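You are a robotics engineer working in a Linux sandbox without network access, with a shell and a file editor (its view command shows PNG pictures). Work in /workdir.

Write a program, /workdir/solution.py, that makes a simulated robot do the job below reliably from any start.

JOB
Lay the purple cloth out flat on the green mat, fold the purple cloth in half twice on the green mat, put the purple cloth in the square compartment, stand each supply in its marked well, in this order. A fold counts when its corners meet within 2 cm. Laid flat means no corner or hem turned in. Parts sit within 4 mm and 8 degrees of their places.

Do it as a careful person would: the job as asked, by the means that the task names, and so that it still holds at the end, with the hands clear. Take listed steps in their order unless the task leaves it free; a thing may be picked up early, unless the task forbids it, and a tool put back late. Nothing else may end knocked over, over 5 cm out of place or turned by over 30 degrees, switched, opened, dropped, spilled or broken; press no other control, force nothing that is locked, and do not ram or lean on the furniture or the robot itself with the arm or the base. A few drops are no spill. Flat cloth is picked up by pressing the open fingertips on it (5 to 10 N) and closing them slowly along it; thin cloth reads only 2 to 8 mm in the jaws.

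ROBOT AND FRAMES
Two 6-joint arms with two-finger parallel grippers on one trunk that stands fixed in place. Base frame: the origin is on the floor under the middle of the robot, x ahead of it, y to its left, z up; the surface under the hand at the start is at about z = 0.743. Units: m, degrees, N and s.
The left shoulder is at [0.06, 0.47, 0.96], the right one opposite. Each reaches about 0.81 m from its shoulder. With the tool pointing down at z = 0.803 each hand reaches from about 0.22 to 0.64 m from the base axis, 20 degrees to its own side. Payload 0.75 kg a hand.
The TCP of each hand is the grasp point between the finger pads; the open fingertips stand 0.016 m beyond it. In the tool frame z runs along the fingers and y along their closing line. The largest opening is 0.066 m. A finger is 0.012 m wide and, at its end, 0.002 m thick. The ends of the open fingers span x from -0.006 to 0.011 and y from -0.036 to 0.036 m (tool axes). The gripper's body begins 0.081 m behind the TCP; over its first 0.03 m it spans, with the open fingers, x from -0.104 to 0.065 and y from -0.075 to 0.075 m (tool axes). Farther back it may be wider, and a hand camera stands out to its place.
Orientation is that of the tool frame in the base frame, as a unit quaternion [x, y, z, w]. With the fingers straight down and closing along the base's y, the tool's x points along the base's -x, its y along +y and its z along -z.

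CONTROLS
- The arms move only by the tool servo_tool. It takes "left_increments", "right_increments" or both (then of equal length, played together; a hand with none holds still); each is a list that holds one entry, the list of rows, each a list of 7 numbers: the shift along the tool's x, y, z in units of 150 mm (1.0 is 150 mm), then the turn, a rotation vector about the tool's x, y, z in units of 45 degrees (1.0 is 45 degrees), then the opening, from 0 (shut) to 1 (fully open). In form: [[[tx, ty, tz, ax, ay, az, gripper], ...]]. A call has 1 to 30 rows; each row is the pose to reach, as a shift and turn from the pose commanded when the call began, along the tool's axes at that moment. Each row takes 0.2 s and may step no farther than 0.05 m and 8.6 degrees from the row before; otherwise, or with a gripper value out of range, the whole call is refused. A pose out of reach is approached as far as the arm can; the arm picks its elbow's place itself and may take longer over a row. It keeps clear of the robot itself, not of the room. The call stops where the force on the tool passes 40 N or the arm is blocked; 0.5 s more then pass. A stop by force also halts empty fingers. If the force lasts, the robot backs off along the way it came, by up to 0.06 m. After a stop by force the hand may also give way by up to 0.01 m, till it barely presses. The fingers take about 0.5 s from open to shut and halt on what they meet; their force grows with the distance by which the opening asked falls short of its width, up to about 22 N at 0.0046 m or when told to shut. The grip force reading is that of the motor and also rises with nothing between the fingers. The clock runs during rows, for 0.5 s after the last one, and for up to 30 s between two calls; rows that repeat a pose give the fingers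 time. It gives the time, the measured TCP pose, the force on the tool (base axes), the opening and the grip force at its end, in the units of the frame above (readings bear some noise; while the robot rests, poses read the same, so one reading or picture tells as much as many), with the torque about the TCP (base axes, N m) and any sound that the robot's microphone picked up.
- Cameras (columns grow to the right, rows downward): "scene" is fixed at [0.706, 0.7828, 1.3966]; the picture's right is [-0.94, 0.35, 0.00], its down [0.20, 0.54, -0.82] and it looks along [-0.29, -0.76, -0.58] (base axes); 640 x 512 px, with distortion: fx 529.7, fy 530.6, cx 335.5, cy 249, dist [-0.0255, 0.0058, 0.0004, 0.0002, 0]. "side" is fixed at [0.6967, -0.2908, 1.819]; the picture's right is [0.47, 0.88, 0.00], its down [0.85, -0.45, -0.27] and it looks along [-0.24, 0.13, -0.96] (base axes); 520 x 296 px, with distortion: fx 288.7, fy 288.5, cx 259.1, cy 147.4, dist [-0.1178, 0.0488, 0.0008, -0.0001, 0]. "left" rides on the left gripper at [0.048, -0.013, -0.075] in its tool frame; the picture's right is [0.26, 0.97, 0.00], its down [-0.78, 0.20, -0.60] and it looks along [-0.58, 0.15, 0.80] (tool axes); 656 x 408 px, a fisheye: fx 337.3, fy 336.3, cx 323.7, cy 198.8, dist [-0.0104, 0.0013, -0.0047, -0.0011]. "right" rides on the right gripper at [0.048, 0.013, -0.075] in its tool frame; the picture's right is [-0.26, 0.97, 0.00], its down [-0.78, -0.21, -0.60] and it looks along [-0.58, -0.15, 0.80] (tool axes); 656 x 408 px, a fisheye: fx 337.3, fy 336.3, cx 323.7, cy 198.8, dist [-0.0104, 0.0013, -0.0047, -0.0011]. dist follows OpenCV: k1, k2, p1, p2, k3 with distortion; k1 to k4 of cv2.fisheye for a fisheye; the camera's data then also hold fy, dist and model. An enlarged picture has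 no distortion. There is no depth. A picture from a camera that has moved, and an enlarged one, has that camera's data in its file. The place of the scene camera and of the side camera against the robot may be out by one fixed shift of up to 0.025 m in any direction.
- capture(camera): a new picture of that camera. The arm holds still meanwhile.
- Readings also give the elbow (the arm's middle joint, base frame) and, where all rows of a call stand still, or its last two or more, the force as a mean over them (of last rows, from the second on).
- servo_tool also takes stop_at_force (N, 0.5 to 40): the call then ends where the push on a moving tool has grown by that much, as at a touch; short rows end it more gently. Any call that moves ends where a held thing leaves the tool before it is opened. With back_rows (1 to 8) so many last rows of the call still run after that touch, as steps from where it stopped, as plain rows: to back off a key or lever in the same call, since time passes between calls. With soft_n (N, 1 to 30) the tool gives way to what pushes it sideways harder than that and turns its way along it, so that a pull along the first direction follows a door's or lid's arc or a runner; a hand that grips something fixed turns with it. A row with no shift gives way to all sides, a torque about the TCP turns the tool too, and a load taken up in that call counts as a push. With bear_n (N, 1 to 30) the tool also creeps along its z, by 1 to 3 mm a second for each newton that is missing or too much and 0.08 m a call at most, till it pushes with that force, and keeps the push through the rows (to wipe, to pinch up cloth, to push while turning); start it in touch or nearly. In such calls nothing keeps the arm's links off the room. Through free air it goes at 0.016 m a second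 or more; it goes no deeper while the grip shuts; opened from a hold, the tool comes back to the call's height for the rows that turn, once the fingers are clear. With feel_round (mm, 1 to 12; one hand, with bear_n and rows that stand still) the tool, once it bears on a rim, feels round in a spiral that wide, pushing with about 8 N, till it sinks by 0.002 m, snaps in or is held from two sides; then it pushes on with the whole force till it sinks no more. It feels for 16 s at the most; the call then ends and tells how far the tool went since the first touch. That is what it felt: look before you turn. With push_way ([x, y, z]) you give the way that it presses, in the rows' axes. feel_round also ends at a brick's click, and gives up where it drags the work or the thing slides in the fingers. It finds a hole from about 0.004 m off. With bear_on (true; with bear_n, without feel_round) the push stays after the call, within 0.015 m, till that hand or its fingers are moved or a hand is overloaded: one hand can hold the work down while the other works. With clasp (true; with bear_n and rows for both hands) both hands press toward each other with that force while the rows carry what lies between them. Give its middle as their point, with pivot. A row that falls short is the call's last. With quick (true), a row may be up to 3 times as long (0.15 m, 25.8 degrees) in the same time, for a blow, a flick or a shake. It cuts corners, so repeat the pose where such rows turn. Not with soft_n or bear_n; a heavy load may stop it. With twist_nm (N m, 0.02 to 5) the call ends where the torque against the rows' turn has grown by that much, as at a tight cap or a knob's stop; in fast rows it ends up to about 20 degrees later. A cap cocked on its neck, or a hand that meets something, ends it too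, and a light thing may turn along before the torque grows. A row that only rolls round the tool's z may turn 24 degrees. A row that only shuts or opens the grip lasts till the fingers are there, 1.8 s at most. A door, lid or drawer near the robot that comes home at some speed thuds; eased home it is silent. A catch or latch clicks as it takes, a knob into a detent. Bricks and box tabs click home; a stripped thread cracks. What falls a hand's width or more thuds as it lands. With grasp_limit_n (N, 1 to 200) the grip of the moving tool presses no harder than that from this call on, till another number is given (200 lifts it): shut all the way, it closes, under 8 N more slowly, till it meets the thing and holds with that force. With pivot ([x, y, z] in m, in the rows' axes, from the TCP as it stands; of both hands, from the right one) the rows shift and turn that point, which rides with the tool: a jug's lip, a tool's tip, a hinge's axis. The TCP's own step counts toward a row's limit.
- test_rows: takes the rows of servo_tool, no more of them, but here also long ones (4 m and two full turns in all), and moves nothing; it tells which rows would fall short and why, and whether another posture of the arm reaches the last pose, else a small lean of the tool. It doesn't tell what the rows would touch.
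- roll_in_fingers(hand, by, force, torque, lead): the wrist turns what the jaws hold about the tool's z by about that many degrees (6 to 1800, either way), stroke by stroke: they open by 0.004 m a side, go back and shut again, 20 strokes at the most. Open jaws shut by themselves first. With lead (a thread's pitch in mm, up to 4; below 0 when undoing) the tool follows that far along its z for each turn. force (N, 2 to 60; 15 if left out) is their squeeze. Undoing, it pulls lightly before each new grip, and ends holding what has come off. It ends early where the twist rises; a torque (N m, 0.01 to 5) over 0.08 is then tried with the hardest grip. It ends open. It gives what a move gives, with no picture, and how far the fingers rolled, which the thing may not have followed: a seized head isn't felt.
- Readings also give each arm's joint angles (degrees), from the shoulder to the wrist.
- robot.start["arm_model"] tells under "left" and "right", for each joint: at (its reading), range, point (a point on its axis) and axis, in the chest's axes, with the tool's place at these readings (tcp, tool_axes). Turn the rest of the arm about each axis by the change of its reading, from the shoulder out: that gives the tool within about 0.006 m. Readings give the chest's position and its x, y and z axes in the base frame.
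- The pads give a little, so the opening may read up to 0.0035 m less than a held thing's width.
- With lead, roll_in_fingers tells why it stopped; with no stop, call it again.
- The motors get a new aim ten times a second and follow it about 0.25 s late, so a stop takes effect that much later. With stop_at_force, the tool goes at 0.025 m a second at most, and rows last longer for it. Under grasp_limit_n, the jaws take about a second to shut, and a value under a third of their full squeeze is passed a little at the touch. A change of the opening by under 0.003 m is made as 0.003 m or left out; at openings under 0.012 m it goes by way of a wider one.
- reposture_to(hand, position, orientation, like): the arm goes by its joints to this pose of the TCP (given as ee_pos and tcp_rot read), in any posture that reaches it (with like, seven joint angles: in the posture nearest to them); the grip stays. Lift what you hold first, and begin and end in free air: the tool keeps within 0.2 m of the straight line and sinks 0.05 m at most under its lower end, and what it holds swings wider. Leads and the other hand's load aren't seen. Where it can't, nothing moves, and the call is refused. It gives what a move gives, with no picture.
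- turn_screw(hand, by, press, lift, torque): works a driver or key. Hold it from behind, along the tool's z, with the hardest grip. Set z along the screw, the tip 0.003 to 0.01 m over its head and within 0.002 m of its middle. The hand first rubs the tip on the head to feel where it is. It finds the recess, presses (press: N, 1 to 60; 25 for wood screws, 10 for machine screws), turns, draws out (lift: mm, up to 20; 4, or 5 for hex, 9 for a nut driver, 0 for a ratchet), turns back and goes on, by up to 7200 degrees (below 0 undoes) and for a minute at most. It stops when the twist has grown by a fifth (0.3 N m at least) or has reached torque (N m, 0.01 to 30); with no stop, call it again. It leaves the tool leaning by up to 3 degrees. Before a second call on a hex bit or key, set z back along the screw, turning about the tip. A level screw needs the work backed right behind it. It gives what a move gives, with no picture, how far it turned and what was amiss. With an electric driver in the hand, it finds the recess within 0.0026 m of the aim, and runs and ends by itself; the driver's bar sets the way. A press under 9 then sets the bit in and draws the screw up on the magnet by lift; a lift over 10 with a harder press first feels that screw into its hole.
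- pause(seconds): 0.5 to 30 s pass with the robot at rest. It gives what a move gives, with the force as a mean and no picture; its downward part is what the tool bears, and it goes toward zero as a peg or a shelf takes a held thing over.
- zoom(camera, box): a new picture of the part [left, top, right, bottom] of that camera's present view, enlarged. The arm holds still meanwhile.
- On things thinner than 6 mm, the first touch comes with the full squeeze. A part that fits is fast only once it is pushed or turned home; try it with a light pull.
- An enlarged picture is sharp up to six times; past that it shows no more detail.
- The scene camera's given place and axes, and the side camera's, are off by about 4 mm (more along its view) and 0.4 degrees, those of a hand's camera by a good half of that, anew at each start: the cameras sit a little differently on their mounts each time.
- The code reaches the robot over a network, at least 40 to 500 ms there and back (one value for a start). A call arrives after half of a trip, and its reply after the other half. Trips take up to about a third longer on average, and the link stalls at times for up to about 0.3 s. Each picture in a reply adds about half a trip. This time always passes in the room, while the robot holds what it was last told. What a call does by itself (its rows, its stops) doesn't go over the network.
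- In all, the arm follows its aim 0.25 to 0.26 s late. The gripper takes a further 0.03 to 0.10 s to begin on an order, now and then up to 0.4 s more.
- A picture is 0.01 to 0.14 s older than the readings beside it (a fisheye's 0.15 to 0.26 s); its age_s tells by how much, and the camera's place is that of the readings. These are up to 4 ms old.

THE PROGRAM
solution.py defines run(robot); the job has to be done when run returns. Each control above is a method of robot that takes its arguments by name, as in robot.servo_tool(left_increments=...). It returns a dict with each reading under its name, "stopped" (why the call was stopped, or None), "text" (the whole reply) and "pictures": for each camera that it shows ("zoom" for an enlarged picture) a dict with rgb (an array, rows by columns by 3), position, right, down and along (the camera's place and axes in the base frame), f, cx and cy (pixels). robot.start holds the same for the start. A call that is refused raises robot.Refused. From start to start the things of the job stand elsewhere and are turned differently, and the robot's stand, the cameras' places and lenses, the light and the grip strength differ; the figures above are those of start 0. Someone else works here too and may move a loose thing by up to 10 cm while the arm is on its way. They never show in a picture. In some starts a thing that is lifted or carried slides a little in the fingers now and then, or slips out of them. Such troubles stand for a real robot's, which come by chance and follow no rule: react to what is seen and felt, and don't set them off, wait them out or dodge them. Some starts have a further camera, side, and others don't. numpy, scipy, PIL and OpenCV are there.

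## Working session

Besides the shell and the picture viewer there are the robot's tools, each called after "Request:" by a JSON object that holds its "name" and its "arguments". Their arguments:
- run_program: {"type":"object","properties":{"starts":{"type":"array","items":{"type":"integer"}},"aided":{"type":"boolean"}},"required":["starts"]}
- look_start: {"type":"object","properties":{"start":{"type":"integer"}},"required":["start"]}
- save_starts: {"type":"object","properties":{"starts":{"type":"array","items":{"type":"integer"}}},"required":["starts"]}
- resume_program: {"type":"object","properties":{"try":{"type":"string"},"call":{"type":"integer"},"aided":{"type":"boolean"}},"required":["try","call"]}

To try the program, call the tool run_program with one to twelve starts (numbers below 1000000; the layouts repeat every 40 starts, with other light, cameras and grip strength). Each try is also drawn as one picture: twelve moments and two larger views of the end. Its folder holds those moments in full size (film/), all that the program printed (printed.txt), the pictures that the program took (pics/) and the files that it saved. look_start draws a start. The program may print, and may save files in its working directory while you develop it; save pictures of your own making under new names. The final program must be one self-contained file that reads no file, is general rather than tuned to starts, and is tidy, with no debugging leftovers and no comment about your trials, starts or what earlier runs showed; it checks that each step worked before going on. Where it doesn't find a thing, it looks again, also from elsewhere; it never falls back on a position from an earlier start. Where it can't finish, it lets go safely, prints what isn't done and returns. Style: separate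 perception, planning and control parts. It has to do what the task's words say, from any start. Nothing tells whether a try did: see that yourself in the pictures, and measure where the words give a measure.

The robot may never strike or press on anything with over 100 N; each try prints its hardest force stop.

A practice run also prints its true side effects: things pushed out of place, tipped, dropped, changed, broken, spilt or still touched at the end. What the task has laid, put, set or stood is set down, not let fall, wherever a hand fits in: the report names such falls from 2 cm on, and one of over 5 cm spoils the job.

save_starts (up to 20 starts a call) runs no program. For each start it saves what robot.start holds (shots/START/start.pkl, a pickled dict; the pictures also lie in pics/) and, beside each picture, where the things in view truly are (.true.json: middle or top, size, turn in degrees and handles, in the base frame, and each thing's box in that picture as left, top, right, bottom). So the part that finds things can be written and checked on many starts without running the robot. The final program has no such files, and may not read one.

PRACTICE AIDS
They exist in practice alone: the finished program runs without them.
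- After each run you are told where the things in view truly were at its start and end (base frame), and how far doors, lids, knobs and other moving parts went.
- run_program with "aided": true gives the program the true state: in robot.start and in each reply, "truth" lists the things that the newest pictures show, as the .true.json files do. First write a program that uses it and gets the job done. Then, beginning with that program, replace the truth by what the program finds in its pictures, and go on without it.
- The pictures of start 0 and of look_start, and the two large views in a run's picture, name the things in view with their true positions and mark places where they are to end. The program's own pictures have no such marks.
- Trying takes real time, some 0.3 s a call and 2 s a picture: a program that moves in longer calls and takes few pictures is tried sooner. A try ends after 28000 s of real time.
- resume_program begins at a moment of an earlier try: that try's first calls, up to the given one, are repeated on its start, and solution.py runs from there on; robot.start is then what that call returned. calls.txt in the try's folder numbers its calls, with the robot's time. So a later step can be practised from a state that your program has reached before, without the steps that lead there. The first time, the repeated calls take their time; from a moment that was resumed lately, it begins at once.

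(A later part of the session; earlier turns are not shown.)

```bash
cd /workdir/dev; cat src/10_geometry* src/40_arm* src/50_cloth_plan*
```

```text
import collections
import itertools
import math
import re

import cv2
import numpy as np
from scipy import ndimage
from scipy.spatial.transform import Rotation

# ======================================================================================
# Geometry
# ======================================================================================

HANDS = ("left", "right")
SIDE = {"left": 1.0, "right": -1.0}
UP = np.array([0.0, 0.0, 1.0])

MAT_Z = 0.743
TABLE_Z = MAT_Z - 0.003
MAT_HALF = np.array([0.20, 0.22])
MAT_CELL = 0.02


class Setback(Exception):
    """A step cannot be completed."""


def unit(v):
    v = np.asarray(v, float)
    return v / (np.linalg.norm(v, axis=-1, keepdims=True) + 1e-12)


def length(v):
    return np.linalg.norm(v, axis=-1)


def at_height(xy, z):
    xy = np.asarray(xy, float)[..., :2]
    return np.concatenate([xy, np.full(xy.shape[:-1] + (1,), z)], -1)


def heading(degrees):
    a = np.radians(degrees)
    return np.stack([np.cos(a), np.sin(a), np.zeros_like(a)], -1)


def bearing(v):
    return math.degrees(math.atan2(v[1], v[0]))


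def wrap(degrees, period=360.0):
    return (degrees + period / 2) % period - period / 2


def across(v):
    """Plane vectors turned a quarter turn anticlockwise."""
    return np.stack([-v[..., 1], v[..., 0]], -1)


def turn(vector):
    return Rotation.from_rotvec(vector).as_matrix()


def turn_vector(matrix):
    return Rotation.from_matrix(matrix).as_rotvec()


def pose(position, axes=None):
    t = np.eye(4)
    t[:3, 3] = position
    if axes is not None:
        t[:3, :3] = axes
    return t


def carry(t, points):
    return np.asarray(points) @ t[:3, :3].T + t[:3, 3]


def shifted(t, shift):
    return pose(t[:3, 3] + shift, t[:3, :3])


def nudge(twist, pivot):
    """The motion that turns by twist[3:] about the pivot and shifts by twist[:3]."""
    r = turn(twist[3:])
    return pose(pivot + twist[:3] - r @ pivot, r)


def twist_between(start, end):
    return np.concatenate([end[:3, 3] - start[:3, 3], turn_vector(end[:3, :3] @ start[:3, :3].T)])


def tool_axes(yaw=0.0, tilt=0.0, toward=None):
    """Fingers down, the camera facing `yaw`, the tips then swung by `tilt` toward a bearing."""
    down = turn(UP * math.radians(yaw)) @ np.diag([-1.0, 1.0, -1.0])
    way = heading(yaw if toward is None else toward)
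    return turn(np.cross(way, UP) * math.radians(tilt)) @ down


def swung(tips, toward, degrees):
    """The pose turned about its fingertips so that they point more toward a bearing."""
    return pose(tips[:3, 3], turn(np.cross(heading(toward), UP) * math.radians(degrees)) @ tips[:3, :3])


def tilt_of(axis):
    """The angle between a unit vector and the vertical, in degrees."""
    return math.degrees(math.acos(min(abs(axis[2]), 1.0)))


def yaw_and_lean(axes):
    """Inverse of tool_axes: the yaw, and the tilt as a level vector in degrees."""
    fingers = axes[:, 2]
    tilt = math.atan2(length(fingers[:2]), -fingers[2])
    way = unit(at_height(fingers, 0.0))
    down = turn(-np.cross(way, UP) * tilt) @ axes
    return bearing(-down[:, 0]), way * math.degrees(tilt)


def box_corners(centre, half):
    return np.asarray(centre)[:2] + np.array([[-1, -1], [1, -1], [1, 1], [-1, 1]]) * half


def robust_fit(residuals, prior, scales, start=None):
    """Gauss-Newton with Cauchy weights and a zero-mean prior (an information matrix).

    Returns the estimate, the information that the data gave, and the residuals.
    """
    x = np.zeros(len(prior)) if start is None else np.array(start, float)
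    information = np.zeros_like(prior)
    for scale in scales:
        r = residuals(x)
        slope = np.stack([(residuals(x + e * 1e-6) - r) / 1e-6 for e in np.eye(len(x))], 1)
        step = np.zeros_like(x)
        for _ in range(6):
            weighted = slope.T / (1 + ((r + slope @ step) / scale) ** 2)
            information = weighted @ slope
            step = -np.linalg.solve(information + prior, weighted @ r + prior @ x)
        x = x + step
    return x, information, residuals(x)


def twist_prior(shift, degrees):
    return np.diag(np.repeat([shift, math.radians(degrees)], 3) ** -2.0)
# ======================================================================================
# Planning: the arms' kinematics and reach
# ======================================================================================

FULL_OPENING = 0.066
LOWEST_ELBOW = math.radians(12.5)
MOST_ROLL = 150.0
PLATFORM_ROOM = 0.022
HAND_ROOM = 0.015

# Spheres that cover the gripper: the centre from the fingertips in tool axes, and the radius.
HAND_SPHERES = np.array([[0.0, 0.0, -0.035, 0.028], [0.0, 0.035, -0.075, 0.025], [0.0, -0.035, -0.075, 0.025],
                         [0.0, 0.05, -0.125, 0.035], [0.0, -0.05, -0.125, 0.035], [-0.08, 0.0, -0.125, 0.035],
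                         [0.04, 0.0, -0.11, 0.03], [0.0, 0.0, -0.165, 0.045], [0.0, 0.0, -0.215, 0.04]])


class Arm:
    """One arm's geometry, and a learnt model of how its true pose differs from its readings."""

    def __init__(self, model, chest):
        points = carry(chest, np.array(model["point"]))
        self.shoulder = points[1]
        self.upper = length(points[3] - points[1])
        self.fore = length(points[5] - points[3])
        self.hand = length(carry(chest, np.array(model["tcp"])) - points[5])
        self.reach = self.upper + self.fore - 0.014
        self.tip = pose(TIP)
        self.information = np.eye(18)
        self.error = np.zeros(18)

    def jacobian(self, tool):
        """The tool's twist per radian of each joint, in the elbow-up posture."""
        wrist = tool[:3, 3] - self.hand * tool[:3, 2]
        out = wrist - self.shoulder
        span = min(length(out), self.upper + self.fore - 0.004)
        hinge = unit(np.cross(UP, out))
        rise = math.acos((span ** 2 + self.upper ** 2 - self.fore ** 2) / (2 * span * self.upper))
        elbow = self.shoulder + turn(-hinge * rise) @ unit(out) * self.upper
        forearm = unit(wrist - elbow)
        axes = np.array([UP, hinge, hinge, forearm, unit(np.cross(forearm, tool[:3, 2])), tool[:3, 2]])
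        pivots = np.array([self.shoulder, self.shoulder, elbow, wrist, wrist, wrist])
        return np.vstack([np.cross(axes, tool[:3, 3] - pivots).T, axes.T])

    def error_basis(self, tool):
        """Twists from one standard deviation of each joint offset, tool offset and base offset."""
        zero, one, axes = np.zeros((3, 3)), np.eye(3), tool[:3, :3]
        lever = np.cross(one, tool[:3, 3] - self.shoulder).T
        return np.hstack([self.jacobian(tool) * [0.01, 0.01, 0.015, 0.04, 0.03, 0.04],
                          np.vstack([axes, zero]) * 0.005, np.vstack([zero, axes]) * 0.01,
                          np.vstack([one, zero]) * 0.02, np.vstack([lever, one]) * 0.015])

    def correction(self, reading):
        return nudge(self.error_basis(reading) @ self.error, reading[:3, 3])

    def certainty(self, reading):
        basis = self.error_basis(reading)
        spread = basis @ np.linalg.solve(self.information, basis.T)
        return np.linalg.inv(spread + np.linalg.inv(twist_prior(0.001, 0.2)))

    def learn(self, reading, twist, information):
        """Take in a sighting that found the corrected pose still off by `twist`."""
        basis = self.error_basis(reading)
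        total = twist_between(reading, nudge(twist, reading[:3, 3]) @ self.correction(reading) @ reading)
        noise = np.linalg.inv(information + twist_prior(0.1, 20)) + np.linalg.inv(twist_prior(0.00025, 0.06))
        weighted = basis.T @ np.linalg.inv(noise)
        self.information += weighted @ basis
        self.error += np.linalg.solve(self.information, weighted @ (total - basis @ self.error))

    def tips_at(self, reading):
        return self.correction(reading) @ reading @ self.tip

    def reading_for(self, tips):
        tool = tips @ np.linalg.inv(self.tip)
        reading = tool
        for _ in range(3):
            reading = np.linalg.inv(self.correction(reading)) @ tool
        return reading

    def azimuth(self, point):
        return bearing(np.asarray(point)[:2] - self.shoulder[:2])

    def wrist(self, tips):
        """Where the joint readings have the wrist at this fingertip pose."""
        return carry(self.reading_for(tips), [0.0, 0.0, -self.hand])

    def slack(self, wrists):
        """How much farther out the wrist could be, given the arm's length and the shoulder's range."""
        out = wrists - self.shoulder
        r, z = length(out[..., :2]), out[..., 2]
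        from_elbow = np.hypot(r - self.upper * math.cos(LOWEST_ELBOW), z - self.upper * math.sin(LOWEST_ELBOW))
        low = z < r * math.tan(LOWEST_ELBOW)
        return np.minimum(self.reach - np.hypot(r, z), np.where(low, self.fore - from_elbow, 1.0))

    def within_reach(self, tips, toward=None, most=80.0):
        """The pose with its tips swung toward a bearing just as far as the reach demands; or None."""
        point, wrist = tips[:3, 3], self.wrist(tips)
        if self.slack(wrist) >= -0.002:
            return tips
        hinge = np.cross(heading(self.azimuth(point) if toward is None else toward), UP)
        swings = turn(np.radians(np.arange(0.0, most + 0.1, 0.5))[:, None] * hinge)
        backs = swings @ tips[:3, 2] * -(self.hand + TIP[2])
        best = 0
        for _ in range(2):
            best = np.minimum(self.slack(wrist + backs - backs[best]), 0.0).argmax()
            found = pose(point, swings[best] @ tips[:3, :3])
            wrist = self.wrist(found)
        return found if self.slack(wrist) >= -0.002 else None

    def reaching(self, point, yaw=None, least_tilt=0.0):
        """A fingertip pose in free air, at the point or else as near to it as the arm gets."""
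        outward = self.azimuth(point)
        axes = tool_axes(outward if yaw is None else yaw, least_tilt, outward)
        most = np.interp(point[2] - MAT_Z, [0.0, 0.12], [42.0, 68.0]) - least_tilt
        for short in np.arange(0.0, 0.5, 0.005):
            found = self.within_reach(pose(point - short * heading(outward), axes), most=max(most, 0.0))
            if found is not None:
                return self.off_platform(found)
        raise Setback("a place is out of reach")

    def level_pose(self, point, yaw, least_tilt=0.0):
        """A pose with both fingertips at the point's height that the arm reaches, clear of its platform; or None."""
        outward = self.azimuth(point)
        tips = self.within_reach(pose(point, tool_axes(yaw, least_tilt)), outward + wrap(yaw - outward, 180.0),
                                 43.0 - least_tilt)
        if tips is None or abs(wrap(yaw - outward)) > MOST_ROLL:
            return None
        tips = self.off_platform(tips, 180.0 + wrap(yaw, 180.0))
        return tips if self.room_from_platform(tips) > PLATFORM_ROOM else None

    def manages(self, tips):
        """Whether the arm can take this very pose."""
        outward, (yaw, lean) = self.azimuth(tips[:3, 3]), yaw_and_lean(tips[:3, :3])
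        return (self.slack(self.wrist(tips)) >= -0.002 and abs(wrap(yaw - outward)) < MOST_ROLL and length(lean) < 50
                and lean @ heading(outward) > -25 and self.room_from_platform(tips) > PLATFORM_ROOM)

    def straight_way(self, start, end, count):
        """Poses on the straight way between two, within reach and with the wrist rolling within its range."""
        ends = []
        for t in (start, end):
            yaw, lean = yaw_and_lean(t[:3, :3])
            outward = self.azimuth(t[:3, 3])
            ends.append(np.array([*t[:3, 3], outward + wrap(yaw - outward), *lean[:2]]))
        way = [pose(v[:3], tool_axes(v[3], length(v[4:]), bearing(v[4:]))) for v in np.linspace(*ends, count + 1)[1:]]
        reached = [self.within_reach(t, most=30.0) for t in way[:-1]]
        return [t if r is None else r for t, r in zip(way, reached)] + [end]

    def spheres(self, tips):
        """Spheres that cover the gripper and the forearm."""
        wrist = carry(tips, HAND_SPHERES[-1, :3])
        back = unit(0.3 * UP - heading(self.azimuth(wrist)))
        centres = np.vstack([carry(tips, HAND_SPHERES[:, :3]), wrist + np.outer([0.06, 0.12, 0.18, 0.24], back)])
        return centres, np.append(HAND_SPHERES[:, 3], [0.04] * 4)

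    def room_from_platform(self, tips):
        """The gripper's distance from the platform that carries the arms."""
        beyond = carry(self.reading_for(tips) @ self.tip, HAND_SPHERES[:, :3]) - self.shoulder - [0.11, 0.0, -0.125]
        return (length(np.maximum(beyond[:, ::2], 0.0)) - HAND_SPHERES[:, 3]).min()

    def off_platform(self, tips, toward=180.0):
        """The pose with its tips swung toward a bearing just as far as the platform demands."""
        poses = (swung(tips, toward, tilt) for tilt in range(0, 31, 2))
        return next((t for t in poses if self.room_from_platform(t) > PLATFORM_ROOM), tips)


def room_between(arms, poses):
    (a, a_radii), (b, b_radii) = (arms[h].spheres(poses[h]) for h in HANDS)
    return (length(a[:, None] - b) - a_radii[:, None] - b_radii).min()
# ======================================================================================
# Planning: holds on the cloth and the ways to lay it
# ======================================================================================
# A hold is a dict from hand to fingertip pose.
#
# In a nip one fingertip presses on the cloth `bite` inside its edge, and the other sweeps up to it along
# `way`: the hem then stands up flat between the jaws. `tips` is the level pose with the tips on the edge.
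# A sweep is the reverse: the inner fingertip pins the cloth while the other one strokes it flat up to the edge.
Nip = collections.namedtuple("Nip", "tips way bite layers")

NIP_BITE = 0.022
FLAP = 0.016
CORNER_INSET = 0.014
SWEEP_BITE = 0.04
NEAREST_NIP = 0.268
FARTHEST_HANG = 0.72
FIRST_FOLD_BEARING = -25.0


def work_centre(mat):
    """The place on the mat for the open cloth that both arms reach best."""
    return np.array([np.clip(0.46, mat[0] - 0.022, mat[0] + 0.026), mat[1] + 0.02, MAT_Z])


def middle_of(hold):
    return np.mean([tips[:3, 3] for tips in hold.values()], 0)


def line_of(hold):
    """From the right hand's fingertips to the left hand's."""
    return at_height(hold["left"][:3, 3] - hold["right"][:3, 3], 0.0)


def moved(hold, shift):
    return {h: shifted(tips, shift) for h, tips in hold.items()}


def placed(hold, middle, swing):
    """The hold moved to a new middle and turned by so many degrees."""
    move = nudge(np.append(middle - middle_of(hold), UP * math.radians(swing)), middle_of(hold))
    return {h: move @ tips for h, tips in hold.items()}


def widened(hold, extra):
    return {h: shifted(tips, SIDE[h] * unit(line_of(hold)) * extra / 2) for h, tips in hold.items()}


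def reachable(arms, hold):
    """The poses in free air, leaning as the reach, the platform and the other hand demand."""
    poses = {}
    for h, tips in hold.items():
        found = arms[h].within_reach(tips, most=70.0)
        poses[h] = (arms[h].reaching(tips[:3, 3], yaw_and_lean(tips[:3, :3])[0]) if found is None
                    else arms[h].off_platform(found))
    if len(poses) == 2:
        near = min(poses, key=lambda h: poses[h][0, 3])
        for _ in range(12):
            if room_between(arms, poses) < HAND_ROOM:
                poses[near] = swung(poses[near], bearing(-SIDE[near] * line_of(poses)), 2.0)
    return poses


def nip_options(arm, point, inward, bite=NIP_BITE, layers=1, least_tilt=0.0):
    """(cost, nip) for a point on the cloth's edge, the most upright and square to the edge first."""
    options, outward = [], arm.azimuth(point)
    for quarter, skew in itertools.product((90, -90), (0, 10, -10, 20, -20, 32, -32, 46, -46, 65, -65)):
        way, depth = heading(bearing(inward) + skew), bite / math.cos(math.radians(min(abs(skew), 40)))
        farthest = point + way * (depth if way @ heading(outward) > 0 else 0.3 * depth)
        tips = arm.level_pose(farthest if point[0] > 0.35 else point + 0.3 * depth * way, bearing(way) + quarter, least_tilt)
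        if tips is not None:
            cost = (skew / 28) ** 2 + (tilt_of(tips[:3, 2]) / 30) ** 2 + abs(wrap(bearing(way) + quarter - outward)) / 600
            options.append((cost, Nip(pose(point, tips[:3, :3]), way, depth, layers)))
    return sorted(options, key=lambda option: option[0])


def astride(nip, opening, step):
    """The pose with the inner fingertip at the nip's bite and the outer one lower by `step`."""
    roll = turn(np.cross(nip.way, UP) * step / max(opening, 0.01))
    return pose(nip.tips[:3, 3] + nip.way * (nip.bite - opening / 2), roll @ nip.tips[:3, :3])


def closed(nips):
    """The hold in which the nips end."""
    return {h: shifted(nip.tips, nip.way * nip.bite) for h, nip in nips.items()}


def best_pair(arms, options):
    """The cheapest nips for both hands that keep them clear of each other; or None."""
    for pair in sorted(itertools.product(*options), key=lambda pair: pair[0][0] + pair[1][0]):
        nips = {h: nip for h, (_, nip) in zip(HANDS, pair)}
        if min(room_between(arms, hold) for hold in (closed(nips), {h: n.tips for h, n in nips.items()})) > HAND_ROOM:
            return nips
    return None


def edge_options(arm, shape, index, distance, bite, z=MAT_Z):
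    """Nip options at that distance along the outline from one of its points."""
    inward = across(unit(shape.along(index, distance + 0.014) - shape.along(index, distance - 0.014)))
    return nip_options(arm, at_height(shape.along(index, distance), z), inward, bite)


def single_nip(arms, shape, index, bite, hands=HANDS, z=MAT_Z):
    """The better hand's nip beside a tip of the outline; or None."""
    options = [(cost - 2 * SIDE[h] * shape.outline[index, 1], {h: nip}) for h in hands for sense in (1, -1)
               for cost, nip in edge_options(arms[h], shape, index, sense * bite, bite, z)[:1]]
    return min(options, key=lambda option: option[0])[1] if options else None


def double_nip(arms, shape, spots, bite):
    """Nips at two spots (a tip's index and a distance from it), and each hand's yaw for the taut edge; or None."""
    spots = sorted(spots, key=lambda spot: -shape.along(*spot)[1])
    runs = {h: bearing(shape.along(k, d + 0.02 * np.sign(d)) - shape.along(k, d - 0.014 * np.sign(d)))
            for h, (k, d) in zip(HANDS, spots)}
    nips = best_pair(arms, [edge_options(arms[h], shape, *spot, bite) for h, spot in zip(HANDS, spots)])
    if nips is None:
        return None
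    return nips, {h: -90 * SIDE[h] * np.sign(-nip.tips[:3, 0] @ heading(runs[h])) for h, nip in nips.items()}


def likely_hems(shape):
    """(log odds, first, last) that the outline runs along one hem between two of its tips, the likeliest first."""
    angles, found = shape.angles(0.016), []
    for pair in itertools.combinations(shape.tips(), 2):
        spots = shape.outline[list(pair)]
        chord, normal = length(spots[1] - spots[0]) / CLOTH_SIDE, across(unit(spots[1] - spots[0]))
        bulge, ends = min((np.abs((shape.stretch(*ends) - spots[0]) @ normal).max(), ends)
                          for ends in (pair, pair[::-1]))
        blunt = np.maximum(angles[list(pair)] - 95, 0).sum()
        found.append((24 * abs((shape.centre - spots[0]) @ normal) - 5 * bulge - 0.038 * blunt - 0.7
                      - 4 * max(0.93 - chord, 0) - 28 * max(chord - 1.02, 0.5 - chord, 0), *ends))
    return sorted(found, reverse=True)


def farthest_pair(shape):
    """Indices of the outline's two points farthest apart, the one nearer to the robot first."""
    apart = length(shape.outline[:, None] - shape.outline)
    return sorted(np.unravel_index(apart.argmax(), apart.shape), key=lambda k: shape.outline[k, 0])


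def unfolding_moves(shape, last_move, last_area, inset):
    """Two-handed holds worth trying on this silhouette, the most promising first."""
    share, hems = shape.area / CLOTH_SIDE ** 2, likely_hems(shape)
    if share > 0.65:
        def merit(odds, first, last):
            chord = shape.outline[last] - shape.outline[first]
            was_held = last_move == "hem" and chord[1] < -0.8 * length(chord)
            return (0.3 * max(odds, 0.0) + 3 - 12 * max(0.98 - length(chord) / CLOTH_SIDE, 0) - was_held
                    - 0.5 * abs(unit(chord)[0]))
        hems = sorted(((merit(*hem), *hem[1:]) for hem in hems if hem[0] > -1.5), reverse=True)
    stuck = last_move == "hem" and shape.area < min(last_area * 1.1, 0.65 * CLOTH_SIDE ** 2)
    moves = [("hem", [(first, inset), (last, -inset)]) for odds, first, last in hems if odds > -0.3 and not stuck]
    near, far = farthest_pair(shape)
    if last_move != "skew" and length(shape.outline[near] - shape.outline[far]) > 1.06 * CLOTH_SIDE:
        moves += [("skew", [(far, -sense * inset), (near, sense * 0.07)]) for sense in (1, -1)]
    if last_move == "skew":
        moves += [("hem", [(first, inset), (last, -inset)]) for odds, first, last in hems[:1] if odds > -1.0]
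    return moves


def squared_up(arms, hold, yaws, middle, share):
    """The hold moved to a new middle, and turned by that share toward lying along y with the given yaws."""
    poses = placed(hold, middle, share * wrap(90 - bearing(line_of(hold))))
    for h, tips in hold.items():
        outward = arms[h].azimuth(tips[:3, 3])
        yaw = outward + wrap(yaw_and_lean(tips[:3, :3])[0] - outward)
        poses[h] = pose(poses[h][:3, 3], tool_axes(yaw + share * (yaws[h] - yaw)))
    return poses


def draping(end, way, drop, run):
    """Holds that draw cloth, hanging `drop` long, over the table along `way` and down to the end poses."""
    knee = 0.82 * drop
    return [moved(end, UP * height - way * back)
            for back, height in ((run, drop + 0.025), (run - 0.02, drop), (min(knee + 0.02, run - 0.05), knee),
                                 (0.04, 0.035), (0.0, 0.0))]


def is_open(shape):
    """Whether the cloth lies so nearly square that smoothing may do the rest."""
    return shape.area > 0.85 * CLOTH_SIDE ** 2 and shape.sides().min() > 0.28 and shape.faults()[0].max() < 0.032


def is_flat(shape, mat, slack=0.0):
    corners, (blunt, wavy) = shape.quadrangle(), shape.faults()
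    return (shape.sides().min() > 0.325 - slack and blunt.max() < 0.008 + slack and wavy.max() < 0.006 + slack
            and (np.abs(corners - mat[:2]) < MAT_HALF + 0.002 + slack).all())


def rough_spots(shape, held_corners=()):
    """(point, inward, bite) of the sweeps that lay out turned or raised corners and hems."""
    corners, (blunt, wavy), sides = shape.quadrangle(), shape.faults(), shape.sides()
    spots = []
    for k, corner in enumerate(corners):
        if k in held_corners or blunt[k] > 0.0065 or (not held_corners and min(sides[k - 1], sides[k]) < 0.325):
            spots.append((corner, unit(corners.mean(0) - corner), blunt[k]))
        hem = np.linspace(corner, corners[(k + 1) % 4], 40)[4:-4]
        missing = -shape.depth(hem)
        if missing.max() > 0.005 + 0.003 * bool(held_corners):
            spots.append((hem[missing.argmax()], across(unit(hem[-1] - hem[0])), missing.max()))
    return [(at_height(point, MAT_Z), inward, np.clip(2 * missing + 0.022, 0.045, 0.075)) for point, inward, missing in spots]


def sweep_turns(arms, spots):
    """The nips for sweeping the spots, for both hands at once where they have room."""
    queues = {h: [] for h in HANDS}
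    for point, inward, bite in spots:
        options = {h: nip_options(arms[h], point, inward, bite) for h in HANDS}
        able = [h for h in HANDS if options[h]]
        if able:
            hand = min(able, key=lambda h: options[h][0][0] - 2 * SIDE[h] * point[1])
            queues[hand].append(options[hand])
    turns = []
    for pair in itertools.zip_longest(*queues.values()):
        both = all(pair) and best_pair(arms, [options[:4] for options in pair])
        turns += [both] if both else [{h: options[0][1]} for h, options in zip(HANDS, pair) if options]
    return turns


def end_options(arm, corners, own, other, inset=CORNER_INSET, **kind):
    """Nip options on the edge between two of a quadrangle's corners, beside the first."""
    run = unit(corners[other] - corners[own])
    inward = across(run) * np.sign(across(run) @ (corners.mean(0) - corners[own]))
    return nip_options(arm, at_height(corners[own] + inset * run, MAT_Z), inward, **kind)


def second_fold_nips(arms, corners):
    """Nips on both ends of the folded cloth's right edge: the right hand upright, the left leaning away from it."""
    kind = dict(layers=2)
    right = end_options(arms["right"], corners, 2, 1, **kind)[:3]
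    pairs = (best_pair(arms, [end_options(arms["left"], corners, 1, 2, least_tilt=tilt, **kind)[:8], right])
             for tilt in (0, 20, 26, 32, 38))
    return next(filter(None, pairs), None)


def turn_between(corners, frame):
    """By how many degrees a quadrangle has to turn to lie square with a frame."""
    return wrap(bearing(frame[:3, 0]) - bearing(corners[2] + corners[3] - corners[0] - corners[1]), 90.0)
```

```bash
cd /workdir/dev; cat src/60_rig* src/75_cloth_moves*
```

```text
# ======================================================================================
# Control: motion and cameras
# ======================================================================================

ROW_SHIFT = 0.049
ROW_TURN = math.radians(8.4)
CALL_ROWS = 30
EMPTY_GAP = 0.0007
LARGEST_SHORTFALL = 0.07
JOINT_FRICTION = np.radians([0.15, 0.0, 0.5, 0.25, 0.3, 0.3])
FRICTION_PER_METRE = np.radians([0.0, 2.6, 0.0, 0.0, 0.0, 0.0])
JOINT_DROOP = np.radians([0.0, 0.45, 0.0, 0.0, 0.0, 0.0])
DROOP_PER_METRE = np.radians([0.0, -2.7, 0.0, 0.0, 0.0, 0.0])
JOINT_STIFFNESS = np.array([150.0, 500.0, 420.0, 40.0, 80.0, 40.0])
USUAL_POSTURE = [0.0, 0.0, 0.0, 90.0, 0.0, 80.0, 0.0]


class Rig:
    """Moves the fingertips to true poses in the table frame and takes corrected pictures.

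    The table frame is the base frame, turned about the mat's middle to lie square with the mat.
    """

    def __init__(self, robot):
        self.robot = robot
        self.state = robot.start
        self.fixed = [c for c in ("scene", "side") if c in robot.start["pictures"]]
        self.gain = {}
        self.camera_fix = {c: np.eye(4) for c in self.fixed}
        self.opening = {h: float(np.clip(self.state[h + "_opening"], 0, FULL_OPENING)) for h in HANDS}
        self.droop = {h: JOINT_DROOP.copy() for h in HANDS}
        self.adrift = set()
        self.set_frame(np.eye(4))
        self.command = {h: self.base_reading(h) for h in HANDS}

    def set_frame(self, frame):
        self.frame = frame
        start = self.robot.start
        chest = frame @ pose(start["chest position"], np.array(start["chest axes"]).T)
        self.arms = {h: Arm(start["arm_model"][h], chest) for h in HANDS}

    # ---- readings

    def base_reading(self, hand):
        return pose(self.state[hand + "_ee_pos"], Rotation.from_quat(self.state[hand + "_tcp_rot"]).as_matrix())

    def reading(self, hand):
        return self.frame @ self.base_reading(hand)

    def tips(self, hand):
        return self.arms[hand].tips_at(self.reading(hand))

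    def place(self, hand):
        return self.tips(hand)[:3, 3]

    def gap(self, hand):
        return self.state[hand + "_opening"]

    def force(self, hand):
        return self.frame[:3, :3] @ self.state.get(hand + "_mean force", self.state[hand + "_force"])

    # ---- motion

    def pause(self, seconds=0.5):
        self.state = self.robot.pause(seconds=seconds)

    def commands_for(self, hand, path, rest):
        """Base-frame commands that lead the joints by their friction and droop along a fingertip path."""
        arm, before, commands = self.arms[hand], self.reading(hand), []
        for tips in path:
            aim = arm.reading_for(tips)
            jacobian, lever = arm.jacobian(aim), length((aim[:3, 3] - arm.shoulder)[:2])
            friction = JOINT_FRICTION + FRICTION_PER_METRE * lever
            droop = self.droop[hand] + DROOP_PER_METRE * lever
            travel = np.linalg.lstsq(jacobian, twist_between(before, aim), rcond=0.01)[0]
            commands.append(nudge(jacobian @ (friction * np.tanh(2 * travel / friction) + droop), aim[:3, 3]) @ aim)
            before = aim
        if rest:
            commands += [commands[-1], nudge(jacobian @ droop, before[:3, 3]) @ before]
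        return [np.linalg.inv(self.frame) @ c for c in commands]

    def split(self, rows):
        """Rows of (command, opening) by hand, divided so that each step is within the limits."""
        steps, before = [], self.command
        for row in rows:
            moves = {h: twist_between(before[h], command) for h, (command, _) in row.items()}
            parts = int(max(max(length(m[:3]) / ROW_SHIFT, length(m[3:]) / ROW_TURN) for m in moves.values())) + 1
            steps += [{h: (nudge(moves[h] * part / parts, before[h][:3, 3]) @ before[h], row[h][1]) for h in row}
                      for part in range(1, parts + 1)]
            before = {h: row[h][0] for h in row}
        return steps

    def send(self, commands, opening, **options):
        """Play base-frame commands with an opening, or one a row. A slip or a slight shortfall does not end them."""
        widths = {h: np.atleast_1d(self.opening[h] if opening is None else opening) for h in commands}
        rows = [{h: (command, widths[h][min(k, len(widths[h]) - 1)]) for h, command in zip(commands, row)}
                for k, row in enumerate(zip(*commands.values()))]
        while rows:
            rows, increments = self.split(rows), {}
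            for h in commands:
                origin, listed = np.linalg.inv(self.command[h]), []
                for row in rows[:CALL_ROWS]:
                    self.command[h], self.opening[h] = row[h]
                    step = origin @ self.command[h]
                    listed.append([*(step[:3, 3] / 0.15), *(np.degrees(turn_vector(step[:3, :3])) / 45),
                                   np.clip(self.opening[h] / FULL_OPENING, 0, 1)])
                increments[h + "_increments"] = [np.array(listed).tolist()]
            self.state = self.robot.servo_tool(**increments, **options)
            rows = rows[self.rows_played(commands):]

    def rows_played(self, hands):
        """How many rows of the last call are done with; raises Setback if the arms met an obstacle."""
        text = self.state["text"]
        ended = re.search(r"(?:stopped in|as far as the arm can:) row (\d+)", text)
        if not ended and not self.state["stopped"]:
            return CALL_ROWS
        self.command.update({h: self.base_reading(h) for h in hands})
        self.adrift.update(hands)
        if self.state["stopped"]:
            if not ended or "held thing left" not in text:
                raise Setback("an arm met an obstacle")
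            return max(int(ended.group(1)) - 1, 1)
        if max(map(float, re.findall(r"short by ([\d.]+) m", text)), default=0.0) > LARGEST_SHORTFALL:
            raise Setback("a place is out of reach")
        return int(ended.group(1))

    def reposture(self, hand, tips):
        """Go by the joints to a pose in free air; after that the commanded pose is known exactly."""
        command = self.commands_for(hand, [tips], True)[-1]
        try:
            self.state = self.robot.reposture_to(hand=hand, position=command[:3, 3].tolist(), like=USUAL_POSTURE,
                                                 orientation=Rotation.from_matrix(command[:3, :3]).as_quat().tolist())
        except self.robot.Refused:
            return
        self.command[hand] = self.base_reading(hand) if self.state["stopped"] else command
        self.adrift.discard(hand)

    def follow(self, paths, opening=None, rest=False, **options):
        """Play fingertip paths of equal length, one pose a row. With `rest` the arms end without drift."""
        self.send({h: self.commands_for(h, path, rest) for h, path in paths.items()}, opening, **options)

    def route(self, stops, pace=0.045):
        """Paths through each hand's list of poses, the hands passing their n-th poses together."""
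        paths = {h: [self.tips(h)] for h in stops}
        for leg in zip(*stops.values()):
            moves = [twist_between(paths[h][-1], t) for h, t in zip(stops, leg)]
            count = int(max(max(length(m[:3]) / pace, length(m[3:]) / (0.92 * ROW_TURN)) for m in moves)) + 1
            for h, t in zip(stops, leg):
                paths[h] += self.arms[h].straight_way(paths[h][-1], t, count)
        return {h: path[1:] for h, path in paths.items()}

    def go(self, stops, opening=None, pace=0.045, rest=False, **options):
        """Move through free air; coming to rest also teaches how far the joints droop."""
        self.follow(self.route(stops, pace), opening, rest, **options)
        if rest and not self.state["stopped"] and "out of reach" not in self.state["text"]:
            for h, poses in stops.items():
                self.droop[h] += 0.7 * np.clip(self.joint_error(h, poses[-1]), -0.04, 0.04)

    def joint_error(self, hand, tips):
        aim = self.arms[hand].reading_for(tips)
        return np.linalg.lstsq(self.arms[hand].jacobian(aim), twist_between(self.reading(hand), aim), rcond=0.01)[0]

    def settle(self, goals, tolerance, tries=3):
        """Correct the hands' poses until their fingertips are within the tolerance."""
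        for _ in range(tries):
            if all(length(self.place(h) - t[:3, 3]) < tolerance for h, t in goals.items()):
                break
            self.go({h: [t] for h, t in goals.items()}, rest=True)

    def work(self, twists, opening=None, **options):
        """Play twists about the fingertips from the present commands, one a row, as for pressing or gripping."""
        back = np.linalg.inv(self.frame)
        self.send({h: [back @ nudge(twist, self.place(h)) @ self.frame @ self.command[h] for twist in rows]
                   for h, rows in twists.items()}, opening, **options)

    def push(self, shifts, opening=None, **options):
        """Play a shift, or one a row, from the present commands."""
        self.work({h: np.pad(np.atleast_2d(rows), ((0, 0), (0, 3))) for h, rows in shifts.items()}, opening, **options)

    def grip(self, hands, opening, **options):
        self.push({h: np.zeros((np.size(opening), 3)) for h in hands}, opening, **options)

    def give(self, hand, force):
        """The shift of the command that makes the soft joints exert this force at the fingertips."""
        lever = self.arms[hand].jacobian(self.reading(hand))[:3]
        return lever @ (lever.T @ force / JOINT_STIFFNESS)

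    # ---- pictures

    def develop(self, camera, picture):
        view = View(picture, self.frame)
        fix = self.camera_fix[camera] if camera in self.fixed else self.arms[camera].correction(self.reading(camera))
        view.pose = fix @ view.nominal
        if self.gain.get(camera) is None:
            self.gain[camera] = colour_gain(view)
        if self.gain[camera] is not None:
            view.rgb = view.rgb * self.gain[camera]
        return view

    def first_view(self, camera):
        return self.develop(camera, self.robot.start["pictures"][camera])

    def look(self, camera):
        return self.develop(camera, self.robot.capture(camera=camera)["pictures"][camera])

    def look_at(self, camera, points):
        """A fixed camera's picture, enlarged to the part that holds the points."""
        whole = self.first_view(camera)
        pixels = whole.project(points)
        low = np.clip(pixels.min(0), 0, whole.size - 40)
        high = np.clip(pixels.max(0), low + 40, whole.size)
        box = [int(v) for v in (*low, *high)]
        return self.develop(camera, self.robot.zoom(camera=camera, box=box)["pictures"]["zoom"])


def holding(rig, hands):
    return all(rig.opening[h] == 0.0 and rig.gap(h) > EMPTY_GAP for h in hands)


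def parking_pose(rig, hand):
    arm = rig.arms[hand]
    return pose(at_height(arm.shoulder + 0.30 * heading(8 * SIDE[hand]), MAT_Z + 0.26), tool_axes())


def park(rig, hands=HANDS):
    """Raise the hands and swing them out of the fixed cameras' view of the mat."""
    stops = {}
    for h in hands:
        raised = at_height(rig.place(h), max(rig.place(h)[2], MAT_Z + 0.13))
        yaw, lean = yaw_and_lean(rig.tips(h)[:3, :3])
        stops[h] = [rig.arms[h].reaching(raised, yaw, length(lean)), parking_pose(rig, h)]
    if stops:
        rig.go(stops)
    for h in rig.adrift.intersection(hands):
        rig.reposture(h, parking_pose(rig, h))


def retreat(rig, mat):
    """After a setback: set down on the mat whatever the hands still hold, let go and park them."""
    full = [h for h in HANDS if holding(rig, [h])]
    for h in set(HANDS).difference(full):
        park(rig, [h])
    if full:
        stops = {}
        for h in full:
            here, yaw = rig.place(h), yaw_and_lean(rig.tips(h)[:3, :3])[0]
            there = mat + [-0.05, 0.1 * SIDE[h], 0.03]
            if (np.abs(here - mat)[:2] < MAT_HALF - 0.03).all():
                there[:2] = here[:2]
            high = max(here[2], MAT_Z + 0.09)
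            stops[h] = [rig.arms[h].reaching(p, yaw) for p in (at_height(here, high), at_height(there, high), there)]
        holds = [reachable(rig.arms, dict(zip(full, poses))) for poses in zip(*stops.values())]
        rig.go({h: [hold[h] for hold in holds] for h in full}, pace=0.03)
        rig.grip(full, max(rig.gap(h) for h in full) + 0.02)
        park(rig, full)
# ======================================================================================
# Control: handling the cloth
# ======================================================================================

PRESS_FORCE = 10.0
GATHERED_GAP = 0.008
TAUT_FORCE = 3.5
FINGER_STEP = {1: 0.00045, 2: 0.0013, 4: 0.002}


def survey(rig, centre, half=MAT_HALF + 0.04, hands=HANDS, z=MAT_Z + 0.002):
    """The cloth's silhouette round a place; without the overhead camera the hands' cameras help out."""
    views = [rig.look_at(camera, at_height(box_corners(centre, half), MAT_Z)) for camera in rig.fixed]
    if "side" not in rig.fixed:
        aside = 0.16 + 0.10 * (len(hands) - 1)
        rig.go({h: [rig.arms[h].reaching(centre + [-0.03, aside * SIDE[h], 0.36], -90 * SIDE[h])] for h in hands},
               opening=FULL_OPENING, rest=True)
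        views += [rig.look(h) for h in hands]
    shape = Silhouette(views, centre, z=z)
    if not shape.found:
        raise Setback("the purple cloth was not found")
    return shape


def travel(rig, holds, **options):
    """Pass through a list of holds in free air."""
    holds = [reachable(rig.arms, hold) for hold in holds]
    rig.go({h: [hold[h] for hold in holds] for h in holds[0]}, **options)


def touch(rig, hold, force):
    """Come to rest just above the poses, then press the fingertips on the table."""
    rig.settle(reachable(rig.arms, moved(hold, UP * 0.012)), 0.002, 2)
    rig.follow({h: [shifted(t, UP * 0.004), shifted(t, rig.give(h, -UP * force * 0.7))] for h, t in hold.items()})
    say("  first force", [rig.force(h).round(1) for h in hold])  #D
    for _ in range(4):
        excess = {h: rig.force(h)[2] - force for h in hold}
        shifts = {h: rig.give(h, UP * np.clip(0.8 * f, -7, 5)) for h, f in excess.items() if not -1.5 < f < 7}
        if not shifts:
            break
        rig.push(shifts)
    say("  force", err(rig, hold), [rig.force(h).round(1) for h in hold], "level", [round(float(rig.tips(h)[2, 1]) * 57.3, 1) for h in hold])  #D


def stroke(rig, courses, widths):
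    """Move the jaws through the widths while the pressing hands go through the matching poses."""
    rig.work({h: [twist_between(poses[0], t) for t in poses[1:]] for h, poses in courses.items()}, widths[1:])


def nip_edge(rig, nips, shape):
    """Check the cloth's edge from close by and nip it; gives the hold, or None if the cloth is no longer there."""
    widths = np.linspace(max(nip.bite for nip in nips.values()) + 0.008, GATHERED_GAP, 7)
    hover = {h: astride(nip, widths[0], FINGER_STEP[nip.layers]) for h, nip in nips.items()}
    travel(rig, [moved(hover, UP * 0.09), moved(hover, UP * 0.035)], opening=widths[0], rest=True)
    aimed = {}
    for h, nip in nips.items():
        view = rig.look(h)
        if not shape.agrees_with(view, nip.tips[:3, 3]):
            say("RES DISAGREE", h)  #D
            return None
        offset = edge_offset(view, nip.tips[:3, 3] + UP * 0.002 * nip.layers, nip.way)
        say("  edge", h, offset and mm(offset))  #D
        aimed[h] = nip._replace(tips=shifted(nip.tips, nip.way * np.clip(offset or 0.0, -0.015, 0.015 / nip.layers ** 3)))
    courses = {h: [astride(nip, w, FINGER_STEP[nip.layers]) for w in widths] for h, nip in aimed.items()}
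    touch(rig, {h: poses[0] for h, poses in courses.items()}, PRESS_FORCE)
    stroke(rig, courses, widths)
    rig.push({h: [nip.way * 0.003 + rig.give(h, UP * PRESS_FORCE * ease) for ease in (0.3, 0.5, 0.7, 1.0)]
              for h, nip in nips.items()}, [GATHERED_GAP, 0.0])
    return closed(aimed)


def release(rig, hold, outward):
    """Open the jaws with the inner fingers nearly still, then rise outward, which tips the flaps over."""
    rig.grip(hold, 0.009)
    course = ((0.005, 0.0), (0.010, 0.0), (0.015, 0.001), (0.021, 0.005), (0.028, 0.014), (0.034, 0.045))
    holds = [reachable(rig.arms, {h: shifted(t, outward[h] * out - t[:3, 2] * up) for h, t in hold.items()})
             for out, up in course]
    rig.follow({h: [step[h] for step in holds] for h in hold}, [0.018, 0.027, 0.034])


def let_go(rig, hold, outward, opening=0.026):
    """Open the jaws while moving on just above the table, so that the flaps in them are laid outward."""
    holds = [reachable(rig.arms, moved(hold, outward * d)) for d in (0.004, 0.008, 0.013, 0.022, 0.036)]
    rig.follow({h: [step[h] for step in holds] for h in hold}, np.array([0.3, 0.6, 1.0]) * opening)


def put_back(rig, hold, nips):
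    """Give up a hold where it was taken."""
    back = {h: shifted(t, UP * 0.007 - nips[h].way * 0.004) for h, t in hold.items()}
    travel(rig, [back], pace=0.02)
    release(rig, back, {h: -nips[h].way for h in hold})


def pick_up(rig, nips, shape, least_gap=EMPTY_GAP):
    """A hold with cloth in every hand, which is lifted a little; or else None, with the hands parked."""
    hold = nips and nip_edge(rig, nips, shape)
    if not hold:
        park(rig)
        return None
    travel(rig, [moved(hold, UP * 0.04)], opening=0.0, pace=0.014)
    nipped(rig, nips)  #D
    if all(rig.gap(h) > least_gap for h in hold):
        return hold
    put_back(rig, hold, nips)
    park(rig)
    return None


def sweep(rig, spots, beyond=0.012):
    """Pin the cloth inside each spot with one fingertip and stroke it flat with the other."""
    for nips in sweep_turns(rig.arms, spots):
        widths = np.linspace(0.003, min(max(nip.bite for nip in nips.values()) + beyond, 0.064), 8)
        rises = np.minimum(widths / 20, 0.001)
        courses = {h: [shifted(astride(nip, w, -rise), UP * rise / 2) for w, rise in zip(widths, rises)]
                   for h, nip in nips.items()}
        first, last = ({h: poses[k] for h, poses in courses.items()} for k in (0, -1))
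        travel(rig, [moved(first, UP * 0.08), moved(first, UP * 0.012)], opening=widths[0], rest=True)
        touch(rig, first, 7.0)
        stroke(rig, courses, widths)
        park(rig, list(nips))


def tension(rig):
    line = unit(rig.place("left") - rig.place("right"))
    return line @ (rig.force("right") - rig.force("left")) / 2


def stretch(rig, hold, widest=0.36):
    """Draw the hands apart until the cloth between them is just taut; gives the width gained."""
    extra = 0.0
    while tension(rig) < TAUT_FORCE and length(line_of(hold)) + extra < widest and holding(rig, hold):
        extra += 0.016
        travel(rig, [widened(hold, extra)])
    say("RES  taut", round(length(line_of(hold)) + extra, 3), round(tension(rig), 1), [rig.gap(h) for h in hold])  #D
    return min(extra - np.clip(0.002 * (tension(rig) - 1.5), 0.0, 0.02), widest - length(line_of(hold)))


def trail(rig, hand, mat):
    """Let the cloth hang from one hand, then draw it along the mat so that its lowest corner trails."""
    arm, side = rig.arms[hand], SIDE[hand]
    near, far = max(mat[0] - 0.17, 0.27), min(mat[0] + 0.19, 0.63)
    places = [at_height(rig.place(hand), max(rig.place(hand)[2] - MAT_Z, 0.10)), at_height(mat, 0.46),
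              [near, mat[1] - 0.02 - 0.17 * side, 0.48], [near + 0.05, mat[1] + 0.02 * side, 0.32],
              [far - 0.02, mat[1] + 0.18 * side, 0.035], [far, mat[1] + 0.19 * side, 0.008]]
    poses = [arm.reaching(np.add(place, UP * MAT_Z), -50 * side) for place in places]
    rig.go({hand: poses})
    let_go(rig, {hand: poses[-1]}, heading(35 * side))
    park(rig)


def spread(rig, hold, yaws, mat, aside):
    """Let the cloth hang taut between the hands and draw it down on the mat toward the robot."""
    drop, way = CLOTH_SIDE - FLAP, heading(180.0)
    last = work_centre(mat) + [FLAP - CLOTH_SIDE / 2, aside, 0.006]
    run = min(drop + 0.11, FARTHEST_HANG - last[0])
    start, first = middle_of(hold) + UP * 0.08, last - way * run + UP * (drop + 0.04)
    extra = max(0.23 - length(line_of(hold)), 0.0)
    rise = [widened(squared_up(rig.arms, hold, yaws, start + share * (first - start) + UP * lift, share), share * extra)
            for share, lift in ((0.5, 0.12), (1.0, 0.0))]
    travel(rig, [moved(hold, UP * 0.08)] + rise)
    end = moved(widened(rise[-1], stretch(rig, rise[-1])), last - first)
    travel(rig, draping(end, way, drop, run))
    say("laid", err(rig, end), round(tension(rig), 1), [rig.gap(h) for h in hold])  #D
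    let_go(rig, end, way)
    park(rig)


def iron(rig, shape, centre):
    """Press on two corners with shut fingers and drag the open cloth to a place, which also smooths it."""
    corners, inset = shape.quadrangle(), 0.02
    away = -1.0 if shape.centre[0] > centre[0] - 0.002 else 1.0
    starts = {}
    for h, (own, opposite, other) in zip(HANDS, ((0, 3, 1), (1, 2, 0)) if away < 0 else ((3, 0, 2), (2, 1, 3))):
        inward = unit(corners[opposite] - corners[own])
        edge = shape.entry(corners[own] + inset * unit(corners[other] - corners[own]), inward)
        starts[h] = at_height(edge + 0.012 * inward, MAT_Z)
    x = np.mean([start[0] for start in starts.values()])
    x += away * max(away * (centre[0] - x) + CLOTH_SIDE / 2 - 0.01, 0.018)
    width = max(length(starts["left"] - starts["right"]) + 0.002, CLOTH_SIDE - 2 * inset + 0.008)
    shifts = {h: np.array([x, centre[1] + SIDE[h] * width / 2, MAT_Z]) - starts[h] for h in HANDS}
    hold = {}
    for h, arm in rig.arms.items():
        for back in np.arange(0.0, 0.2, 0.005):
            place = starts[h] + shifts[h] + [-away * back, 0.0, 0.0]
            tips = arm.reaching(place, None if away > 0 else -10 * SIDE[h])
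            hold[h] = shifted(tips, -shifts[h])
            if length(tips[:3, 3] - place) < 0.001:
                break
    hold = reachable(rig.arms, hold)
    travel(rig, [moved(hold, UP * 0.08), moved(hold, UP * 0.012)], opening=0.0, rest=True)
    touch(rig, hold, 5.0)
    rig.push({h: np.outer(np.linspace(0, 1, 7)[1:], shifts[h]) for h in HANDS})
    park(rig)


def slide(rig, shape, goal, swing):
    """Press on the folded cloth with the right hand's open fingers and slide it to a place, turning it."""
    arm, start = rig.arms["right"], at_height(shape.centre, MAT_Z + 0.003)
    farther = max(start, at_height(goal, start[2]), key=lambda point: length(point - arm.shoulder))
    hold = {"right": pose(start, arm.reaching(farther)[:3, :3])}
    travel(rig, [moved(hold, UP * 0.08), moved(hold, UP * 0.02)], opening=0.06, rest=True)
    touch(rig, hold, 7.0)
    twist = np.append(at_height(goal, start[2]) - start, UP * math.radians(swing))
    rig.work({"right": np.outer(np.linspace(0, 1, 11)[1:], twist)})
    say("  slid", rig.force("right"), mm(rig.place("right") - at_height(goal, MAT_Z)))  #D
    park(rig, ["right"])


def aim_landing(rig, end, way, z, reach, cornered):
    """The end poses of a fold and its way, corrected by the edge and the corners that the hands see ahead."""
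    views, line = {h: rig.look(h) for h in HANDS}, unit(line_of(end))
    ahead = {h: edge_offset(views[h], at_height(end[h][:3, 3] + way * FLAP - SIDE[h] * line * reach / 2, z), -way, reach)
             for h in HANDS}
    seen = [a for a in ahead.values() if a is not None] or [0.0]
    goal = {h: shifted(t, -way * (seen[0] if ahead[h] is None else ahead[h])) for h, t in widened(end, -reach).items()}
    corners = {h: corner_near(views[h], at_height(end[h][:3, 3] + way * FLAP, z), way + SIDE[h] * line, reach + 0.02)
               for h in cornered}
    aside = [(c - end[h][:3, 3]) @ line - SIDE[h] * CORNER_INSET for h, c in corners.items() if c is not None]
    say("RES look", {h[0]: a and mm(a) for h, a in ahead.items()}, mm(aside), "corner err", [c is not None and mm(min(c - true_corners(), key=lambda v: length(v * [1, 1, 3]))) for c in corners.values()])  #D
    swing = wrap(bearing(line_of(goal)) - bearing(line))
    return placed(end, middle_of(goal) + line * np.mean(aside or 0.0), swing), heading(bearing(way) + swing)


def fold_over(rig, hold, way, hem, cornered, layers):
    """Drag the far end of the held cloth to `hem`, then carry the held end over along `way` and lay it there.

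    `cornered` names the hands that hold the cloth beside its corners.
    """
    sense = np.sign(np.cross(UP, way) @ line_of(hold))
    end = placed(hold, hem - way * FLAP, wrap(bearing(way) + 90 * sense - bearing(line_of(hold))))
    stages = [moved(hold, UP * 0.07), moved(end, UP * 0.18 - way * 0.2)]
    for back, up, reach in ((0.135, 0.135, 0.06), (0.065, 0.085, 0.04), (0.028, 0.04, 0.024)):
        travel(rig, stages + [moved(end, UP * up - way * back)], pace=0.025, rest=True)
        if not holding(rig, hold):
            raise Setback("the cloth slipped from the fingers")
        stages, (end, way) = [], aim_landing(rig, end, way, MAT_Z + 0.002 * layers, reach, cornered)
    end = moved(end, UP * (0.005 + 0.003 * layers))
    travel(rig, [moved(end, UP * 0.012 - way * 0.006), end], pace=0.02, rest=True)
    stacked(rig, "laid %s" % err(rig, end), way, True)  #D
    release(rig, end, dict.fromkeys(HANDS, way))
    stacked(rig, "released", way)  #D
    park(rig, [h for h in HANDS if h not in cornered])
    sweep(rig, [(at_height(end[h][:3, 3] + way * FLAP, MAT_Z + 0.001 * layers), -way, SWEEP_BITE) for h in cornered])
    stacked(rig, "swept", way)  #D


def drag_into(rig, hold, compartment, flap):
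    """Draw the folded cloth by its crease over the compartment's wall and lay it on the floor."""
    tips, way = hold["right"], -compartment[:3, 1]
    end = compartment[:3, 3] + way * (CLOTH_SIDE / 4 - flap)
    end += compartment[:3, 0] * VARIANT["aside"]  #D
    wall = end - way * (COMPARTMENT_HALF + CLOTH_SIDE / 4 - flap)
    places = [at_height(wall - way * 0.03, RIM_Z + 0.016), at_height(wall + way * 0.03, RIM_Z + 0.016),
              end - way * 0.06 + UP * 0.016, end + UP * 0.01]
    holds = [{"right": pose(place, tips[:3, :3])} for place in places]
    travel(rig, holds, pace=0.02, rest=True)
    stacked(rig, "dragged", way)  #D
    release(rig, holds[-1], {"right": way})
    sweep(rig, [(end + way * flap, -way, flap + 0.03)], beyond=-0.008)
```

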